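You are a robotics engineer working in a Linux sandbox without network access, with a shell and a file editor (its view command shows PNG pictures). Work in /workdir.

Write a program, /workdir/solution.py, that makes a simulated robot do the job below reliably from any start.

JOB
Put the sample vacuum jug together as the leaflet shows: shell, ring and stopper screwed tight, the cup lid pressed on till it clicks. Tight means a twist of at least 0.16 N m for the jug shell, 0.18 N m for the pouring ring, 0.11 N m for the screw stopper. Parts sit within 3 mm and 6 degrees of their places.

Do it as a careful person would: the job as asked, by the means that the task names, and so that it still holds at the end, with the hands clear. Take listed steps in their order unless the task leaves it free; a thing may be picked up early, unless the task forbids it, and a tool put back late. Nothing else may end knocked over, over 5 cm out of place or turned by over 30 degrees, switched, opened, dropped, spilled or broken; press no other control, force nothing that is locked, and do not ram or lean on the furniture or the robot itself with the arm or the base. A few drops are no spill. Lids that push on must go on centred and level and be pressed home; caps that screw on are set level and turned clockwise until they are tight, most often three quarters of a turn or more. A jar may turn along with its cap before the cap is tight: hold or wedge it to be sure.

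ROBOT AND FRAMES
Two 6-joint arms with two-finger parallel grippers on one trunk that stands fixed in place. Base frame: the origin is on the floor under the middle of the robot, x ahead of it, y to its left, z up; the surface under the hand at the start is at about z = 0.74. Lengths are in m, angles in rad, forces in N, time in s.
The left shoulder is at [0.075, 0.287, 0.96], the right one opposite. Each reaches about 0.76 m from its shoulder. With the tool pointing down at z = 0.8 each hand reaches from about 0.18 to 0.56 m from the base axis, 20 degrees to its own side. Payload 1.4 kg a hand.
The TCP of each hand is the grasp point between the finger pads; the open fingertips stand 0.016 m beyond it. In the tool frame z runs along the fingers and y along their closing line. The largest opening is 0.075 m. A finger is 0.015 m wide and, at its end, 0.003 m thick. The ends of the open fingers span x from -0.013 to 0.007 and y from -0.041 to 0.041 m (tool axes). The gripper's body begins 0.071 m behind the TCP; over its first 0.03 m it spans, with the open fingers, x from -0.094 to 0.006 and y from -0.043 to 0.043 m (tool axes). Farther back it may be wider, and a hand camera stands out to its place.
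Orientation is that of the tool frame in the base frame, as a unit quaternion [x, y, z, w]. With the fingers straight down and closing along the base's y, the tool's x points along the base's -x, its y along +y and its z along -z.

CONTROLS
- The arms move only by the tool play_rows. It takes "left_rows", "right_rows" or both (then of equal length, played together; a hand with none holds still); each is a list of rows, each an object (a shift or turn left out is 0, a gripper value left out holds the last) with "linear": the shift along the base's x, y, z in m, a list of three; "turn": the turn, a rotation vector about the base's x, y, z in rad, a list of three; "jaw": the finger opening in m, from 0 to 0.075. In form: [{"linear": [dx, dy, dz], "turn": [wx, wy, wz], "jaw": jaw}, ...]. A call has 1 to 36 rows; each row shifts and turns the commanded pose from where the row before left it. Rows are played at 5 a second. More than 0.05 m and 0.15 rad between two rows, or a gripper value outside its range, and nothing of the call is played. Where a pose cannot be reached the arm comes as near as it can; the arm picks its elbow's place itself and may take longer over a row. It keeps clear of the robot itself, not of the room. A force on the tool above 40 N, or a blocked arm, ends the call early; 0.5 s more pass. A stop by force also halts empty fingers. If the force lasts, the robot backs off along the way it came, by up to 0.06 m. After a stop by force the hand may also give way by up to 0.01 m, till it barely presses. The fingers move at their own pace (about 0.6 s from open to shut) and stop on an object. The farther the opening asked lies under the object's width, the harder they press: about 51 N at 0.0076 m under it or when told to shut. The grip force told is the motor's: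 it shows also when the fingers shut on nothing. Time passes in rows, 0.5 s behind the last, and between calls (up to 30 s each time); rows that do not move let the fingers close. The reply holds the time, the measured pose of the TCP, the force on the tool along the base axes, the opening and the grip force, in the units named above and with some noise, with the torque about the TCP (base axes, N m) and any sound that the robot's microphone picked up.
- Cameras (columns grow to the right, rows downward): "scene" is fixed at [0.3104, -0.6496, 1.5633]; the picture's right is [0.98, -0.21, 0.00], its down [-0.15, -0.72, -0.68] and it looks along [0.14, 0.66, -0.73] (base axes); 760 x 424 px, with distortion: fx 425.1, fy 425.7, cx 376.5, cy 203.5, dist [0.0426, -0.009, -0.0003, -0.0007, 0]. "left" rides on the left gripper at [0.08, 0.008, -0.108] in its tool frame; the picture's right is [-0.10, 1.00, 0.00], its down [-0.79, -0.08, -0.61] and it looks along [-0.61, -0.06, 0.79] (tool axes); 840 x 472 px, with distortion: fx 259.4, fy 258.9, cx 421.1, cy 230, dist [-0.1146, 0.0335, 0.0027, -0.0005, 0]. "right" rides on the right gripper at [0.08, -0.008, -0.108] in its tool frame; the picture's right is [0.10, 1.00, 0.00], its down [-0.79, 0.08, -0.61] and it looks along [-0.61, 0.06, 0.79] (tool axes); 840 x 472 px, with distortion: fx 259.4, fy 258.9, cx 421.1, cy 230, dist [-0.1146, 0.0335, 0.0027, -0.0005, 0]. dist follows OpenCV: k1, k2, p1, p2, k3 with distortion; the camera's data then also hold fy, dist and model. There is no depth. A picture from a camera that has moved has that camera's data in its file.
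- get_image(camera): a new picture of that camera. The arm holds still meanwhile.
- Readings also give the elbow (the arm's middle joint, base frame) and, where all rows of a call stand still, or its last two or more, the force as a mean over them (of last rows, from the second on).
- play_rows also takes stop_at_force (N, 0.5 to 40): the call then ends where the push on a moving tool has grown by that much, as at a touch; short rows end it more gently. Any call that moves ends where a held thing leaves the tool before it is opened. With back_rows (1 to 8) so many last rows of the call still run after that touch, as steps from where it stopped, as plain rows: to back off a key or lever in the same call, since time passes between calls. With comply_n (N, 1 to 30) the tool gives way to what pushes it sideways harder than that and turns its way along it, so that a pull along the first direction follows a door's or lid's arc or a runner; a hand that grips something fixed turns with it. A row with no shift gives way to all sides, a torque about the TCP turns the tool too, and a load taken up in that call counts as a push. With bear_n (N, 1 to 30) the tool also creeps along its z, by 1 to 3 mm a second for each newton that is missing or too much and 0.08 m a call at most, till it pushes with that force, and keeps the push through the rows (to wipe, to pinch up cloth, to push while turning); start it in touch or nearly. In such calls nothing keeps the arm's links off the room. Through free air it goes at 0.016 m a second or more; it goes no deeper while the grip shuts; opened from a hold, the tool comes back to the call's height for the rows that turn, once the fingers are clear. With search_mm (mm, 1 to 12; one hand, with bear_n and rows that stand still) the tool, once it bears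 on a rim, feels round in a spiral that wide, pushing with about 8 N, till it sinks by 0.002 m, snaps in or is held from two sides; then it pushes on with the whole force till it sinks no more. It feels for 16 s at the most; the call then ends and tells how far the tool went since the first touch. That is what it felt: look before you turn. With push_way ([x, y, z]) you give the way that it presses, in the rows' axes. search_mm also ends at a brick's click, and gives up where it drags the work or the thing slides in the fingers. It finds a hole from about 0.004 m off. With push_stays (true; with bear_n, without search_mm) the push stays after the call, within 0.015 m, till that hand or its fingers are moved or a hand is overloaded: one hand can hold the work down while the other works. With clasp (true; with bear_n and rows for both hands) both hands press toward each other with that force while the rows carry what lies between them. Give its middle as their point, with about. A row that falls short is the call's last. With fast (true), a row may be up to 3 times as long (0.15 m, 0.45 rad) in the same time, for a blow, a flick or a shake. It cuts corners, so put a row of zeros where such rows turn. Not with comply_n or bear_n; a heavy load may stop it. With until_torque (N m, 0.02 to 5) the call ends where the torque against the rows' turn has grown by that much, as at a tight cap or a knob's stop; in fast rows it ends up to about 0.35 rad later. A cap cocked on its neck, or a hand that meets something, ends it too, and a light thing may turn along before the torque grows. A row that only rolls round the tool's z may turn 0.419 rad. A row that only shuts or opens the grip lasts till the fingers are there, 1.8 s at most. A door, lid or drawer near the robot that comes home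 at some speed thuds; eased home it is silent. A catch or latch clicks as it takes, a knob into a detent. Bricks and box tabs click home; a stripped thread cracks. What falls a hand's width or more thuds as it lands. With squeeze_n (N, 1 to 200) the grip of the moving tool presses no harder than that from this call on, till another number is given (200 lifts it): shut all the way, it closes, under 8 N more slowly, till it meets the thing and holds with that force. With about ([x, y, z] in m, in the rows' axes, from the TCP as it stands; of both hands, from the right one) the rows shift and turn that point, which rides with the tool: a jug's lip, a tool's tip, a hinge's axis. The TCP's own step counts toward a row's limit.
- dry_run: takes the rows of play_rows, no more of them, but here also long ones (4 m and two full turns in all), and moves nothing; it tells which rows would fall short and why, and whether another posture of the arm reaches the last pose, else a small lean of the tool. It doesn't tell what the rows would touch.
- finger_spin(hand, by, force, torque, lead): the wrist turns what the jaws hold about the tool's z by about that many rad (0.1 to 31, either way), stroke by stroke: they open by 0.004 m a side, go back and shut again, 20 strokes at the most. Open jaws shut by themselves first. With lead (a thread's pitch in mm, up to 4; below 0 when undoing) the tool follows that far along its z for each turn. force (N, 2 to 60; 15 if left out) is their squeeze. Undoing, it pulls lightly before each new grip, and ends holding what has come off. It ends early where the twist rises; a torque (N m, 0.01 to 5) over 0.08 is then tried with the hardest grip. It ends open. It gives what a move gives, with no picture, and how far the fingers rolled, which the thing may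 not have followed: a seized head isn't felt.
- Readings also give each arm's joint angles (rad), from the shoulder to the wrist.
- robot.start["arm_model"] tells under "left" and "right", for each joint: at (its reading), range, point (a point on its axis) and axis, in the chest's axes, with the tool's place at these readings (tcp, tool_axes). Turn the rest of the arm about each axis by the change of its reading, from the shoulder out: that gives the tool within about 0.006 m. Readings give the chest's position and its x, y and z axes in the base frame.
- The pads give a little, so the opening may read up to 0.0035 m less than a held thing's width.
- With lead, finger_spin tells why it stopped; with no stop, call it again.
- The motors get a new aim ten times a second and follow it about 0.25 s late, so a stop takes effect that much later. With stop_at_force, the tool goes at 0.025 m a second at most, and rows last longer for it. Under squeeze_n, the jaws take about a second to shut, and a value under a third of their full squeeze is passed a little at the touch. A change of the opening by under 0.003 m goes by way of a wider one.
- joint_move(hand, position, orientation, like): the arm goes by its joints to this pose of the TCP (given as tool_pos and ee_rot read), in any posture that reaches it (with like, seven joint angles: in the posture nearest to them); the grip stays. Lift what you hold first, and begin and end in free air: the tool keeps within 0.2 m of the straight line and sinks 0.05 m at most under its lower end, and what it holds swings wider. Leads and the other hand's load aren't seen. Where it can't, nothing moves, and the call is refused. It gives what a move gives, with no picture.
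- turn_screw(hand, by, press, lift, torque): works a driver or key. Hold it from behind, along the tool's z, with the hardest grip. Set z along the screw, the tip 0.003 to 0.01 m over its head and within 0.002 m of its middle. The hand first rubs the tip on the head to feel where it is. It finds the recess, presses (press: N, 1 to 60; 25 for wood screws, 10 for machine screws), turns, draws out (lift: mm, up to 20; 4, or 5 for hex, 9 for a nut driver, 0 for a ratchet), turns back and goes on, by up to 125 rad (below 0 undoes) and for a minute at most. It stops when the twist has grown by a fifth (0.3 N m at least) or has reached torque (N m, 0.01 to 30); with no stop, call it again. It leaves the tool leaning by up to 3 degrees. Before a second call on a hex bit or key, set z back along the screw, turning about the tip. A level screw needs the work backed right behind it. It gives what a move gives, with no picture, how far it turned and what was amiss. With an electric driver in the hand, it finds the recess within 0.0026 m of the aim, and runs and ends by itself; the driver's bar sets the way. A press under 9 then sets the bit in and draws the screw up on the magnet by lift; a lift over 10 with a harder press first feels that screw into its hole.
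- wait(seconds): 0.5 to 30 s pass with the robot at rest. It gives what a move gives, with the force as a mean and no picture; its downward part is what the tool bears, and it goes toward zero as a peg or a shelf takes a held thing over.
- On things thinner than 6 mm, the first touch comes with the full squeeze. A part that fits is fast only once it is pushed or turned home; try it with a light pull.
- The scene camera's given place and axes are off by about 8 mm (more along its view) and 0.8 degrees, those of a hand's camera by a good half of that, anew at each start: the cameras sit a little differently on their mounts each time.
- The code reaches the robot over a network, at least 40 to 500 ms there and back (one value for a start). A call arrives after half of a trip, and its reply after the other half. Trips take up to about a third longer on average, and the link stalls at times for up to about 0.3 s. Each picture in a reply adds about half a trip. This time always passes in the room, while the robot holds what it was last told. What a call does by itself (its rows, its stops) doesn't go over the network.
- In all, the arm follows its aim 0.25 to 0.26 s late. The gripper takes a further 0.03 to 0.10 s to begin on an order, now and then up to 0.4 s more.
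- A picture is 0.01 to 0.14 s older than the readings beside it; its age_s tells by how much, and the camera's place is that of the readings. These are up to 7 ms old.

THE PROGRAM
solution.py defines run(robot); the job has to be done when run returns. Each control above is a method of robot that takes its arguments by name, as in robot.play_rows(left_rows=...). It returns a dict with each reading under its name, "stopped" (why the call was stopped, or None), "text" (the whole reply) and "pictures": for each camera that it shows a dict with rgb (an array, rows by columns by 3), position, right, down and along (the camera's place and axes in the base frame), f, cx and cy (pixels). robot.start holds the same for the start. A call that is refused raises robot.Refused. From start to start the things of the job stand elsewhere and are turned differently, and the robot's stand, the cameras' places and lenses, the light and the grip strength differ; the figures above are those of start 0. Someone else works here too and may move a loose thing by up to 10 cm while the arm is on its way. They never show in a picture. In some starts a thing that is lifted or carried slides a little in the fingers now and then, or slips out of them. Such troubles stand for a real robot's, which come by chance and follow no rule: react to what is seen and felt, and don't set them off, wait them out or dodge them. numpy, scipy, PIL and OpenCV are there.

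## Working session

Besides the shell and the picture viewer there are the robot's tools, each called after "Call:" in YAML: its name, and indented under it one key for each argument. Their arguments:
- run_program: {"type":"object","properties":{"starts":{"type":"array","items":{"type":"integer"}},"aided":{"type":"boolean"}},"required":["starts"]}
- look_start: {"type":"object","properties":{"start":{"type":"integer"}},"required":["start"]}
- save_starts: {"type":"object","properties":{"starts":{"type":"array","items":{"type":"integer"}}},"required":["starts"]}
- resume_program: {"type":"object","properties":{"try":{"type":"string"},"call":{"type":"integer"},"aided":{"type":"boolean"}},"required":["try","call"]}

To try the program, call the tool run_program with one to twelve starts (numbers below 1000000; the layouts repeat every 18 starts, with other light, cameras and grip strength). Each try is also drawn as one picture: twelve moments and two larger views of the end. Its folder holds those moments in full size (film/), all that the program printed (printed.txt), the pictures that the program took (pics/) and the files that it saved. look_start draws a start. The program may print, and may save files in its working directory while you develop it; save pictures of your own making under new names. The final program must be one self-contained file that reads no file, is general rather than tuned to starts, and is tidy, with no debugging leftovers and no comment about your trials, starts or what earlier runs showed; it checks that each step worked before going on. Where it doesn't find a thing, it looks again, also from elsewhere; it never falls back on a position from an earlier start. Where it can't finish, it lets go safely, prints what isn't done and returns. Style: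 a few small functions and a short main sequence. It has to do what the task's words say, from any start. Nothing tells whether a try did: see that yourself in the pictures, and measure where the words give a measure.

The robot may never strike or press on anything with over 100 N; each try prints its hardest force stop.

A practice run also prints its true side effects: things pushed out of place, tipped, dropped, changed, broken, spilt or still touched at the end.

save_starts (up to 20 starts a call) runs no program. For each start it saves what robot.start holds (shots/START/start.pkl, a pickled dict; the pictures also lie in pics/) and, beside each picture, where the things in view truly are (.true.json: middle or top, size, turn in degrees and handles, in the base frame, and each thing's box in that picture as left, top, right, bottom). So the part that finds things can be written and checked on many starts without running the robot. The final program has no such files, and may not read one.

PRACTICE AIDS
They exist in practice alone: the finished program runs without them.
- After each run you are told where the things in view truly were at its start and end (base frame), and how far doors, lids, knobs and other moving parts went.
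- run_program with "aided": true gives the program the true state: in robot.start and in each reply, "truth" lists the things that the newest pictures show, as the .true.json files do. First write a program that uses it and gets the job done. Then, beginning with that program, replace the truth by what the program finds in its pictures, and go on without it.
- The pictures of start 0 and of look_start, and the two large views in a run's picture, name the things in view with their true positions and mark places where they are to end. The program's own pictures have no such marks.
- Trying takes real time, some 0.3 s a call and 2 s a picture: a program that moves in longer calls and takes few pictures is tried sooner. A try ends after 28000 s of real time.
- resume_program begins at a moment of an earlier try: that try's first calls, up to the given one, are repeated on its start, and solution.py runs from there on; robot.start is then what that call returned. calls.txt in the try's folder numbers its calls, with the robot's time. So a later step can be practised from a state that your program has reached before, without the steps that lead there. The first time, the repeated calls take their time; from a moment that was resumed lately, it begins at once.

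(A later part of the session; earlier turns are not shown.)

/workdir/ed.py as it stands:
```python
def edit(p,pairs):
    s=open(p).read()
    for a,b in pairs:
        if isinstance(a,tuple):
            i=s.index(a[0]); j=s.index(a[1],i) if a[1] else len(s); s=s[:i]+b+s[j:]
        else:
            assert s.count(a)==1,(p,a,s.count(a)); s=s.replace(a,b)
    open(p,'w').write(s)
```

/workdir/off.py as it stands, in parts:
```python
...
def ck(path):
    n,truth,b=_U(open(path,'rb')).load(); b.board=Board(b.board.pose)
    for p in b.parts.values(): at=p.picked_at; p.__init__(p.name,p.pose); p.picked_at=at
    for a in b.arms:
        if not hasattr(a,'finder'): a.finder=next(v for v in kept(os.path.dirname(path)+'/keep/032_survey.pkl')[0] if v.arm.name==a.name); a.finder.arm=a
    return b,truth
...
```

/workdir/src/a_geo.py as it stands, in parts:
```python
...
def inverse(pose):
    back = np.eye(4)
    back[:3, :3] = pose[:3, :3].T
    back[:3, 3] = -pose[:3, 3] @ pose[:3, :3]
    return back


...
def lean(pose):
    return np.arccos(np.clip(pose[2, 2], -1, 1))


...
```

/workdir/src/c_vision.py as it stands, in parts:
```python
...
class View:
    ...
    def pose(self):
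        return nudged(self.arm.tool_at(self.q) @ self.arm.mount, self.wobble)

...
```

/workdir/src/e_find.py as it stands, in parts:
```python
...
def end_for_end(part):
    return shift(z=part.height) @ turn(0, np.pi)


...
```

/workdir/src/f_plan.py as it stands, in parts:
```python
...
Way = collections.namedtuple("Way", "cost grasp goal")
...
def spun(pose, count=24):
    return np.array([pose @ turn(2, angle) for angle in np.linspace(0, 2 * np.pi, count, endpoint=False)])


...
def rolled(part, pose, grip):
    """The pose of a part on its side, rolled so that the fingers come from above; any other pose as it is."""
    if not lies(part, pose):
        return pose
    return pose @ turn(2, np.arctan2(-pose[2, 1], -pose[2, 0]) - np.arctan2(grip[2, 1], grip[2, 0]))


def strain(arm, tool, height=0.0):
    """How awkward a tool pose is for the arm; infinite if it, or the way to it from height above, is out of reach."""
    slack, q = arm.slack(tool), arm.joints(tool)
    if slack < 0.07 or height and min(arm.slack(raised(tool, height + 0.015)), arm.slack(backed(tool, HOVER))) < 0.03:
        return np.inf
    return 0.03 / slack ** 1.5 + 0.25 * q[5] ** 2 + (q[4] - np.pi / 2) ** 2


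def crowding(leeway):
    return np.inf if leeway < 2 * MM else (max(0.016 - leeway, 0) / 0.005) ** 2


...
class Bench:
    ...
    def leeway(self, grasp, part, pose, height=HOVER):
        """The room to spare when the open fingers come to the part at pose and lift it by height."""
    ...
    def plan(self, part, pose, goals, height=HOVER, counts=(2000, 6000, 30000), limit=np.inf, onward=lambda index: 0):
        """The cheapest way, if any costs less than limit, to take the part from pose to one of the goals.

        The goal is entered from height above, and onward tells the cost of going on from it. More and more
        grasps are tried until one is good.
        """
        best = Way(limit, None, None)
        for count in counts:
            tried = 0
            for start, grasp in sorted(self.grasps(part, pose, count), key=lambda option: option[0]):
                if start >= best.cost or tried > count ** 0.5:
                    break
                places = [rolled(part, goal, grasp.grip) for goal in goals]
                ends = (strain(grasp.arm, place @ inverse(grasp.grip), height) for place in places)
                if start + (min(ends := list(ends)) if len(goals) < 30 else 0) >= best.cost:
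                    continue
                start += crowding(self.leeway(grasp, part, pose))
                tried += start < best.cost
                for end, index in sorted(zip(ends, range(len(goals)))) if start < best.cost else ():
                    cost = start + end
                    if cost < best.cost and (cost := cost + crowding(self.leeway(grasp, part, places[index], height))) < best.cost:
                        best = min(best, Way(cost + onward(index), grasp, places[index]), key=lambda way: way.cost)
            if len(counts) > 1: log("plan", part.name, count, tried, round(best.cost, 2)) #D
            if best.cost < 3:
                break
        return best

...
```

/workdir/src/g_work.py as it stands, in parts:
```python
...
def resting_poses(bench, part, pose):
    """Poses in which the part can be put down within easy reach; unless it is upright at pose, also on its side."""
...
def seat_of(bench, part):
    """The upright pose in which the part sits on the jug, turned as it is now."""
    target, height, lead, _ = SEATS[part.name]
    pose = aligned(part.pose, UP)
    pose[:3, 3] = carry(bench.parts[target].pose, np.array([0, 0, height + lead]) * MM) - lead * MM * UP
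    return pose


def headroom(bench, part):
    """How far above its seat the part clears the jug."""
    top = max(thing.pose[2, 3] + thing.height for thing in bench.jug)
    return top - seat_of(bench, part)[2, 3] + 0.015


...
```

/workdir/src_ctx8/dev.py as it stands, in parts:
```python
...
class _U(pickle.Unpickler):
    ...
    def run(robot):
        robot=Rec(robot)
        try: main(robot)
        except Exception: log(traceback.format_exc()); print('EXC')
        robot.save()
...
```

```bash
cd /workdir; kill -- -$(cat /tmp/bash_jobs.1000/bf31a1a15d88/pid); sleep 1; cat /tmp/a.txt /tmp/b.txt; python3 - <<'E'
from ed import edit
edit('src/f_plan.py',[
(('''                places = [rolled(part, goal''','''            if len(counts) > 1: log'''),'''                start += crowding(self.leeway(grasp, part, pose))
                ends = arrivals(part, grasp, goals, height, best.cost - start)
                tried += bool(ends)
                for end, index, goal in ends:
                    cost = start + end
                    if cost < best.cost and (cost := cost + crowding(self.leeway(grasp, part, goal, height))) < best.cost:
                        best = min(best, Way(cost + onward(index), grasp, goal), key=lambda way: way.cost)
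'''),
('''def crowding(''','''def arrivals(part, grasp, goals, height, limit):
    """The goals that the grasp reaches with less strain than limit, as (strain, index, pose); the easiest comes first."""
    poses = [rolled(part, goal, grasp.grip) for goal in goals if limit > 0]
    efforts = [strain(grasp.arm, pose @ inverse(grasp.grip), height) for pose in poses]
    return sorted(option for option in zip(efforts, itertools.count(), poses) if option[0] < limit)


def crowding(''')])
E
cat > t75.py <<'E'
from off import *
import cProfile,pstats
b,truth=ck('runs/018_start87/ck_stock3.pkl'); p=b.parts['cup']; p.pose=p.pose@end_for_end(p); goals=spun(seat_of(b,p)); h=headroom(b,p)
def go():
    print(b.plan(p,p.pose,goals,h,(2000,)).cost)
    stops=resting_poses(b,p,p.pose); print(len(stops))
    onward=functools.cache(lambda index:1+b.plan(p,stops[index],goals,h,(400,),6).cost)
    r=b.plan(p,p.pose,stops,counts=(100,),onward=onward); print(r.cost,r.goal is not None and lean(r.goal),onward.cache_info())
cProfile.run('go()','/tmp/prof'); pstats.Stats('/tmp/prof').sort_stats('cumtime').print_stats(16)
E
OMP_NUM_THREADS=1 timeout 500 python3 t75.py | cut -c1-130 | grep -v '^$'
```

```text
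3.0394113615199188
240
7.195779252179138 1.5707963267948966 CacheInfo(hits=81, misses=35, maxsize=None, currsize=35)
Wed Dec 23 18:00:45 2026    /tmp/prof
         4850436 function calls (4850393 primitive calls) in 12.709 seconds
   Ordered by: cumulative time
   List reduced from 153 to 16 due to restriction <16>
   ncalls  tottime  percall  cumtime  percall filename:lineno(function)
        1    0.000    0.000   12.711   12.711 {built-in method builtins.exec}
        1    0.000    0.000   12.711   12.711 <string>:1(<module>)
        1    0.000    0.000   12.711   12.711 /workdir/t75.py:4(go)
     37/2    0.014    0.000   11.399    5.699 /workdir/src/f_plan.py:161(plan)
       35    0.000    0.000    8.325    0.238 /workdir/t75.py:7(<lambda>)
      897    0.043    0.000    6.026    0.007 /workdir/src/f_plan.py:137(leeway)
     2112    0.118    0.000    5.587    0.003 /workdir/src/f_plan.py:123(distances)
      660    0.006    0.000    4.689    0.007 {built-in method builtins.sorted}
     1914    0.081    0.000    4.682    0.002 /workdir/src/f_plan.py:151(grasps)
    23232    0.312    0.000    3.078    0.000 /workdir/src/b_things.py:127(distance)
    12014    0.036    0.000    2.937    0.000 /workdir/src/f_plan.py:70(strain)
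    31872    0.178    0.000    2.756    0.000 /workdir/src/d_arm.py:57(joints)
    16100    0.753    0.000    2.122    0.000 /workdir/src/f_plan.py:36(round_grip)
    31872    1.148    0.000    1.929    0.000 /workdir/src/a_geo.py:99(joints_for)
    12772    0.817    0.000    1.916    0.000 /workdir/src/b_things.py:81(distance)
    17746    0.135    0.000    1.852    0.000 /workdir/src/d_arm.py:61(slack)
```

```bash
cd /workdir; ls; wc -l src/*.py; cat build.sh; cat full.py; ps aux | grep python | head
```

```text
__pycache__
ba0.py
ba1.py
ba2.py
ba3.py
ba4.py
build.sh
dv.py
e1.py
e10.py
e11.py
e12.py
e2.py
e3.py
e4.py
e5.py
e6.py
e7.py
e8.py
e9.py
ed.py
ef.py
em.py
em2.py
full.py
handle_004_start0.npy
handle_004_start11.npy
kfit.py
kin.py
kreg.py
lay.py
lg.sh
lib0.py
mont.py
off.py
pics
runs
shots
show1.py
show2.py
shp.py
smoke.py
solution.py
src
src_ctx6
src_ctx7
src_ctx8
start0
t1.py
t10.py
t11.py
t12.py
t13.py
t14.py
t15.py
t16.py
t17.py
t18.py
t19.py
t2.py
t20.py
t21.py
t22.py
t23.py
t24.py
t25.py
t26.py
t27.py
t28.py
t29.py
t3.py
t30.py
t31.py
t32.py
t33.py
t34.py
t35.py
t36.py
t37.py
t4.py
t40.py
t41.py
t42.py
t43.py
t44.py
t45.py
t46.py
t47.py
t48.py
t5.py
t50.py
t51.py
t52.py
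t53.py
t54.py
t55.py
t56.py
t57.py
t58.py
t6.py
t60.py
t61.py
t62.py
t63.py
t64.py
t65.py
t66.py
t67.py
t68.py
t69.py
t7.py
t70.py
t71.py
t72.py
t73.py
t74.py
t75.py
t8.py
t9.py
tri.py
v
  128 src/a_geo.py
  224 src/b_things.py
  290 src/c_vision.py
  146 src/d_arm.py
   74 src/dev.py
  169 src/e_find.py
  256 src/f_plan.py
  456 src/g_work.py
  149 src/h_main.py
 1892 total
#!/bin/bash
# usage: build.sh main.py
cd /workdir; cat src/[a-z]_*.py src/dev.py $1 > solution.py; python3 -m py_compile solution.py
run=dev_run(run)
agent     9342  0.0  0.0   4320  2660 ?        S    18:01   0:00 grep python
```

```bash
cd /workdir; cat src/a_geo.py src/b_things.py
```

```text
"""Puts the sample vacuum jug together in the order of its leaflet.

Both arms are first calibrated against the work board with their own cameras. Every part is then
found by matching its outline, picked up, measured in the fingers, set on the jug and checked.
"""
import collections
import contextlib
import functools
import itertools

import cv2
import numpy as np
from scipy.optimize import least_squares
from scipy.spatial.distance import cdist
from scipy.spatial.transform import Rotation

MM, DEG = 1e-3, np.pi / 180
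UP = np.array([0.0, 0.0, 1.0])
RANDOM = np.random.default_rng(1)


class Trouble(Exception):
    """A step did not work out."""


# ---------------------------------------------------------------- poses (4 x 4 matrices)

def unit(v):
    return v / np.maximum(np.linalg.norm(v, axis=-1, keepdims=True), 1e-12)


def shift(x=0.0, y=0.0, z=0.0):
    pose = np.eye(4)
    pose[:3, 3] = x, y, z
    return pose


def turn(axis, angle):
    i, j = (axis + 1) % 3, (axis + 2) % 3
    pose = np.eye(4)
    pose[i, i] = pose[j, j] = np.cos(angle)
    pose[j, i], pose[i, j] = np.sin(angle), -np.sin(angle)
    return pose


def inverse(pose):
    back = np.eye(4)
    back[:3, :3] = pose[:3, :3].T
    back[:3, 3] = -pose[:3, 3] @ pose[:3, :3]
    return back


def carry(pose, points):
    return points @ pose[:3, :3].T + pose[:3, 3]


def nudged(pose, step):
    """The pose shifted by step[:3] and turned about its own origin by step[3:], in base axes."""
    moved = pose.copy()
    moved[:3, 3] += step[:3]
    moved[:3, :3] = Rotation.from_rotvec(step[3:]).as_matrix() @ pose[:3, :3]
    return moved


def gap(start, end):
    """The step that nudges start onto end."""
    return np.r_[end[:3, 3] - start[:3, 3], Rotation.from_matrix(end[:3, :3] @ start[:3, :3].T).as_rotvec()]


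def aligned(pose, axis):
    """The pose turned by the shortest way until its z lies along axis."""
    normal = np.cross(pose[:3, 2], axis)
    angle = np.arctan2(np.linalg.norm(normal), pose[:3, 2] @ axis)
    return nudged(pose, np.r_[0, 0, 0, (unit(normal) if normal.any() else pose[:3, 0]) * angle])


def lean(pose):
    return np.arccos(np.clip(pose[2, 2], -1, 1))


# ---------------------------------------------------------------- the arms' kinematics

SIDE = {"left": 1, "right": -1}
JOINT_LOW = np.array([-2.583, -1.535, 0.035, -1.535, 0.035, -2.059])
JOINT_HIGH = np.array([3.019, 2.059, 3.054, 1.535, 3.106, 2.059])
FOOT_TILT = np.array([0, -0.88]) * DEG
UPPER_ARM, FOREARM, FOREARM_BEND, WRIST, HAND, CRANK = 0.264, 0.25224, 0.24017, 0.074, 0.1663, 0.044


def links(side, q):
    """Poses of the shoulder, elbow, wrist, hand and tool at joint angles q."""
    shoulder = shift(0.06, 0.3 * side, 0.96) @ turn(2, -side * q[0]) @ shift(0.02) @ turn(1, q[1])
    elbow = shoulder @ shift(z=UPPER_ARM) @ turn(1, q[2] - FOREARM_BEND)
    wrist = elbow @ shift(z=FOREARM) @ turn(1, q[3] + FOREARM_BEND)
    hand = wrist @ shift(z=WRIST) @ turn(0, -side * (q[4] - np.pi / 2))
    return shoulder, elbow, wrist, hand, hand @ turn(2, -side * q[5]) @ shift(CRANK, 0, HAND)


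def joints_for(side, tool):
    """Joint angles for a tool pose; a pose out of reach gives a straight arm."""
    centre = tool[:3, 3] - CRANK * tool[:3, 0] - HAND * tool[:3, 2] - (0.06, 0.3 * side, 0.96)
    yaw = np.arctan2(centre[1], centre[0])
    m = turn(2, -yaw) @ tool
    pitch = np.arctan2(m[0, 2], m[2, 2]) % (2 * np.pi)
    out, up = np.hypot(*centre[:2]) - 0.02 - WRIST * np.sin(pitch), centre[2] - WRIST * np.cos(pitch)
    bend = np.arccos(np.clip((out ** 2 + up ** 2 - UPPER_ARM ** 2 - FOREARM ** 2) / (2 * UPPER_ARM * FOREARM), -1, 1))
    lift = np.arctan2(out, up) - np.arctan2(FOREARM * np.sin(bend), UPPER_ARM + FOREARM * np.cos(bend))
    return np.array([-side * yaw, lift, bend + FOREARM_BEND, pitch - lift - bend - FOREARM_BEND,
                     np.pi / 2 + side * np.arcsin(np.clip(m[1, 2], -1, 1)), -side * np.arctan2(m[1, 0], m[1, 1])])


def outreach(q):
    """How far the wrist is out from the shoulder's upright axis."""
    return 0.02 + UPPER_ARM * np.sin(q[1]) + FOREARM * np.sin(q[1] + q[2] - FOREARM_BEND) + WRIST * np.sin(q[1] + q[2] + q[3])


def sag(q):
    """How far the joints give under the arm's own weight, unseen by their readings."""
    upper_arm, forearm, hand = np.sin([q[1], q[1] + q[2] - FOREARM_BEND, q[1] + q[2] + q[3]]) * (1, 1, np.sin(q[4]))
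    elbow = 0.25 * forearm + 0.08 * hand
    return np.array([0, 0.41 * upper_arm + elbow, elbow - 0.15, 0.48 * hand, 0, 0]) * DEG


def tool_pose(place, yaw=0.0, pitch=0.0, roll=0.0):
    """Fingers down, then leaning away from the robot by pitch and to the side by roll."""
    return shift(*place) @ turn(2, yaw) @ turn(0, roll) @ turn(1, np.pi - pitch)


# ---------------------------------------------------------------- the things and their shapes

TABLE_Z, BOARD_Z = 0.740, 0.749
BOARD_HALF = np.array([0.16, 0.44])
FIXTURES = {"post": (-0.010, -0.190), "socket": (-0.125, -0.275)}  # on the board, from its middle

# Sections of the turned shapes: (radius, height) in mm, counter-clockwise.
SECTIONS = {
    "base": [(0, 0), (51, 0.6), (51, 9.5), (46, 9.5), (46, 19.9), (43.4, 22), (43.2, 3.1), (7.7, 3.1), (6.6, 8.1), (0, 8.1)],
    "cushion": [(8.6, 0), (29, 0), (29, 13), (26.9, 13), (26.9, 8), (8.6, 8)],
    "liner": [(0, 0), (23, 0), (40, 18), (40, 98.7), (22.7, 124.6), (17.3, 124.6), (17.3, 159.7), (15, 160), (15, 110), (0, 110)],
    "seal": [(18.3, 0), (22.4, 0), (22.4, 11.8), (18.3, 11.8)],
    "shell": [(47.5, 0), (50.3, 0), (50.3, 104.8), (46.9, 112), (43.5, 119), (30.3, 138.7), (25.8, 138.7), (25.8, 167.4),
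              (23, 168.2), (23, 139), (47.5, 104)],
    "handle": [(26.8, 0), (31.1, 0), (31.1, 14.1), (26.8, 14.1)],
    "ring": [(26.5, 0), (29.5, 0), (29.5, 20), (22, 20), (20.8, 30), (16.5, 30), (15.6, 16.5), (26.5, 16.5)],
    "stopper": [(0, 0), (13.6, 0), (13.6, 28.4), (19.3, 28.4), (18.7, 44.4), (0, 46)],
    "cup": [(23, 0), (27.3, 0), (27.1, 33.4), (0, 34), (0, 31), (23, 31)],
    "post": [(0, 0), (50.2, 0), (50.2, 22), (30.7, 22), (30.7, 95), (25.3, 95), (25.3, 111), (0, 111)],
    "socket": [(14, 0), (20, 0), (20, 12), (14, 12)],
}
REVERSIBLE = ("cushion", "ring", "stopper", "cup")  # short parts that can land on their side or their head
BOW = np.array([(31, 0, 7), (70, 0, 7), (80.2, 0, -36), (75.5, 0, -75.3), (60, 0, -85)]) * MM
BOW_RADIUS = 6.1 * MM
COLOURS = {"base": "teal", "cushion": "red", "liner": "grey", "seal": "grey", "shell": "teal", "handle": "teal",
           "ring": "grey", "stopper": "black", "cup": "teal"}


class Turned:
    """A solid of revolution about the z axis of its frame."""

    def __init__(self, section, frame=np.eye(4)):
        self.corners, self.frame = np.array(section, float) * MM, frame
        self.sides = np.roll(self.corners, -1, 0) - self.corners
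        self.ways = unit(self.sides)
        self.normals = self.ways[:, ::-1] * (1, -1)
        self.radius, self.height = self.corners.max(0)

    def hides(self, points, eye):
        """Which of the points lie behind the solid, seen from eye."""
        back = inverse(self.frame)
        p = carry(back, points)
        ray = carry(back, eye) - p
        rise = np.where(np.abs(self.sides[:, 1]) < 1e-6, 1e-6, self.sides[:, 1])
        slope, above = self.sides[:, 0] / rise, p[:, 2:] - self.corners[:, 1]
        r0, r1 = self.corners[:, 0] + slope * above, slope * ray[:, 2:]
        a = (ray[:, :2] ** 2).sum(1)[:, None] - r1 * r1
        b = (p[:, :2] * ray[:, :2]).sum(1)[:, None] - r0 * r1
        square = b * b - a * ((p[:, :2] ** 2).sum(1)[:, None] - r0 * r0)
        t = (np.sqrt(np.maximum(square, 0)) * np.array([-1, 1])[:, None, None] - b) / (a + 1e-30)
        along = (above + t * ray[:, 2:]) / rise
        return ((square > 0) & (t > 0) & (t < 1) & (along >= 0) & (along <= 1)).any((0, 2))

    def outline(self, eye, step):
        """Points on the rims and flanks seen from eye, with their tangents and outward normals."""
        x, y, z = carry(inverse(self.frame), eye)
        facing, rows = np.arctan2(y, x), []
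        for i, (corner, side, way, normal) in enumerate(zip(self.corners, self.sides, self.ways, self.normals)):
            if corner[0] > 0 and way @ self.ways[i - 1] < 0.85:
                angles = facing + np.linspace(0, 2 * np.pi, max(8, int(2 * np.pi * corner[0] / step)), endpoint=False)
                rows.append(np.c_[angles, np.tile([*corner, 0, 0, 1, *unit(normal + self.normals[i - 1])], (len(angles), 1))])
            graze = (normal @ corner - normal[1] * z) / (normal[0] * np.hypot(x, y) + 1e-12)
            if normal[0] > 1e-3 and abs(graze) < 1:
                count = max(1, int(np.linalg.norm(side) / step))
                spots = corner + ((np.arange(count) + 0.5) / count)[:, None] * side
                for angle in facing + np.arccos(graze) * np.array([1, -1]):
                    rows.append(np.c_[np.full(count, angle), spots, np.tile([*way, 0, *normal], (count, 1))])
        angle, r, h, tr, th, around, nr, nh = np.vstack(rows).T[:, :, None]
        out = np.c_[np.cos(angle), np.sin(angle), 0 * angle]
        axes = self.frame[:3, :3].T
        return (carry(self.frame, r * out + h * UP), (tr * out + th * UP + around * np.cross(UP, out)) @ axes,
                (nr * out + nh * UP) @ axes)

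    def skin(self, step):
        """Points spread over the surface."""
        rings = [corner + side * f for corner, side in zip(self.corners, self.sides)
                 for f in np.arange(0, 1, step / np.linalg.norm(side))]
        return carry(self.frame, np.array([(r * np.cos(a), r * np.sin(a), h) for r, h in rings
                                           for a in np.linspace(0, 2 * np.pi, max(6, int(2 * np.pi * r / step)), endpoint=False)]))

    def distance(self, points):
        """Distance of points from the surface, below zero inside."""
        p = carry(inverse(self.frame), points)
        rel = np.c_[np.hypot(p[:, 0], p[:, 1]), p[:, 2]][:, None] - self.corners
        along = np.clip((rel * self.sides).sum(2) / (self.sides ** 2).sum(1), 0, 1)
        apart = np.linalg.norm(rel - along[..., None] * self.sides, axis=2)
        apart[:, (self.corners[:, 0] == 0) & (self.sides[:, 0] == 0)] = 1
        level = rel[..., 1] / np.where(self.sides[:, 1] == 0, 1e-12, self.sides[:, 1])
        inside = ((level >= 0) & (level < 1) & (level * self.sides[:, 0] > rel[..., 0])).sum(1) % 2
        return apart.min(1) * (1 - 2 * inside)


def rod(start, end, radius):
    length = np.linalg.norm(end - start) / MM
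    return Turned([(0, 0), (radius / MM, 0), (radius / MM, length), (0, length)], aligned(shift(*start), unit(end - start)))


class Thing:
    """A rigid thing: its solids and, once found, its pose (origin in the middle of its foot)."""

    def __init__(self, name, pose=None):
        self.name, self.pose, self.picked_at = name, pose, None
        self.solids = [Turned(SECTIONS[name])]
        self.radius, self.height = self.solids[0].radius, self.solids[0].height
        if name == "handle":
            self.solids += [rod(a, b, BOW_RADIUS) for a, b in zip(BOW, BOW[1:])]
        self.skins = [solid.skin(self.radius / 3.5) for solid in self.solids]
        self.skin = np.vstack(self.skins)
        self.middle = (self.skin.min(0) + self.skin.max(0)) / 2
        self.size = np.linalg.norm(self.skin - self.middle, axis=1).max()

    def pieces(self, pose=None):
        """Sets of points whose hulls cover the thing."""
        return [carry(self.pose if pose is None else pose, skin) for skin in self.skins]

    def hides(self, points, eye, pose=None):
        back = inverse(self.pose if pose is None else pose)
        return np.any([solid.hides(carry(back, points), carry(back, eye)) for solid in self.solids], 0)

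    def outline(self, eye, step, pose):
        parts = [solid.outline(carry(inverse(pose), eye), step) for solid in self.solids]
        parts[1:] = [[a[np.abs(part[1] @ solid.frame[:3, 2]) > 0.9] for a in part] for part, solid in zip(parts[1:], self.solids[1:])]
        points, tangents, normals = (np.vstack(column) for column in zip(*parts))
        seen = ~self.hides(carry(pose, points + 0.3 * MM * normals), eye, pose)
        return carry(pose, points[seen]), tangents[seen] @ pose[:3, :3].T

    def distance(self, points, pose=None):
        """Distance of points from the surface; a lower bound for those that are far off."""
        local = carry(inverse(self.pose if pose is None else pose), points)
        apart = np.linalg.norm(local - self.middle, axis=1) - self.size
        near = apart < 0.08
        if near.any():
            apart[near] = np.min([solid.distance(local[near]) for solid in self.solids], 0)
        return apart


class Balls:
    """Balls, as rows of x, y, z and radius, that stand in a camera's way."""

    def __init__(self, rows):
        self.middles, self.radii = rows[:, :3], rows[:, 3]

    def hides(self, points, eye):
        along = np.clip(unit(points - eye) @ (self.middles - eye).T, 0, None)
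        inside = self.radii ** 2 - ((self.middles - eye) ** 2).sum(1) + along ** 2
        return ((inside > 0) & (along - np.sqrt(np.abs(inside)) < np.linalg.norm(points - eye, axis=1)[:, None])).any(1)


class Group:
    """Things that move as one, with its origin at pose."""

    def __init__(self, pose, things):
        self.pose, self.members = pose, [(thing, inverse(pose) @ thing.pose) for thing in things]

    def pieces(self):
        return [piece for thing, place in self.members for piece in thing.pieces(self.pose @ place)]

    def hides(self, points, eye, pose=None):
        pose = self.pose if pose is None else pose
        return np.any([thing.hides(points, eye, pose @ place) for thing, place in self.members], 0)

    def contours(self, eye, step, pose):
        return [thing.outline(eye, step, pose @ place) for thing, place in self.members]

    def outline(self, eye, step, pose):
        points, tangents = (np.vstack(column) for column in zip(*self.contours(eye, step, pose)))
        seen = ~self.hides(points + 3 * MM * unit(eye - points), eye, pose)
        return points[seen], tangents[seen]


class Board(Group):
    """The work board with its two wooden fixtures; the origin is the middle of its top."""
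    name = "board" #D

    def __init__(self, pose):
        super().__init__(pose, [Thing(name, pose @ shift(*place)) for name, place in FIXTURES.items()])

    def margins(self):
        """Sets of points whose hulls cover the leaflet, the tub and the board's edges."""
        def box(low, high):
            return np.array(list(itertools.product(*np.linspace(low, high, 7).T)))

        leaflet = box((0.172, -0.185, -0.009), (0.18, 0.27, 0.265))
        leaflet[:, 0] += 0.7 * (leaflet[:, 2] + 0.009)
        corners = np.c_[BOARD_HALF * [(-1, -1), (1, -1), (1, 1), (-1, 1), (-1, -1)], np.zeros(5)]
        edges = [box(a - 0.009 * UP, b) for ends in itertools.pairwise(corners) for a, b in itertools.pairwise(np.linspace(*ends, 16))]
        return [carry(self.pose, points) for points in (leaflet, box((-0.35, -0.7, 0), (-0.08, -0.47, 0.09)), *edges)]

    def contours(self, eye, step, pose):
        lines = super().contours(eye, step, pose)
        corners = carry(pose, np.c_[BOARD_HALF * [(-1, -1), (1, -1), (1, 1), (-1, 1)], np.zeros(4)])
        for a, b in zip(corners, np.roll(corners, -1, 0)):
            points, way = np.linspace(a, b, int(np.linalg.norm(b - a) / step / 1.5)), unit(b - a)
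            for drop in (0, BOARD_Z - TABLE_Z)[:1 + ((eye - a) @ np.cross(way, UP) > 0.05)]:
                lines.append((points - drop * UP, np.tile(way, (len(points), 1))))
        return lines

    def inside(self, points):
        """How far points lie within the board's edge, seen from above."""
        return (BOARD_HALF - np.abs(carry(inverse(self.pose), points)[..., :2])).min(-1)

    def on_table(self, points):
        """Which points lie over the part of the table that is in reach."""
        x, y, _ = carry(inverse(self.pose), points).T
        return (points[:, 0] > 0.18) & (x > -0.39) & (x < 0.19) & (y > -0.56) & (y < 0.62)

    def floor(self, points):
        return np.where(self.inside(points) > 0, BOARD_Z, TABLE_Z)

    def ground(self, points):
        """Distance from the table and the board's plate."""
        return np.minimum(points[:, 2] - TABLE_Z, np.maximum(-self.inside(points), points[:, 2] - BOARD_Z))

    def distance(self, points):
        """Distance from the fixtures, the leaflet behind the board, the tub beside it and the robot's platform and mast."""
        x, y, z = (carry(inverse(self.pose), points) + (BOARD_Z - TABLE_Z) * UP).T
        leaflet = np.max([(0.172 + 0.7 * z - x) / 1.22, np.abs(y - 0.04) - 0.23, z - 0.27], 0)
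        tub = np.max([y + 0.467, x + 0.075, z - 0.1], 0)
        platform = np.maximum(points[:, 0] - 0.164, points[:, 2] - 0.864)
        mast = np.hypot(points[:, 0], points[:, 1]) - 0.025
        fixtures = [thing.distance(points, self.pose @ place) for thing, place in self.members]
        return np.min([leaflet, tub, platform, mast, *fixtures], 0)
```

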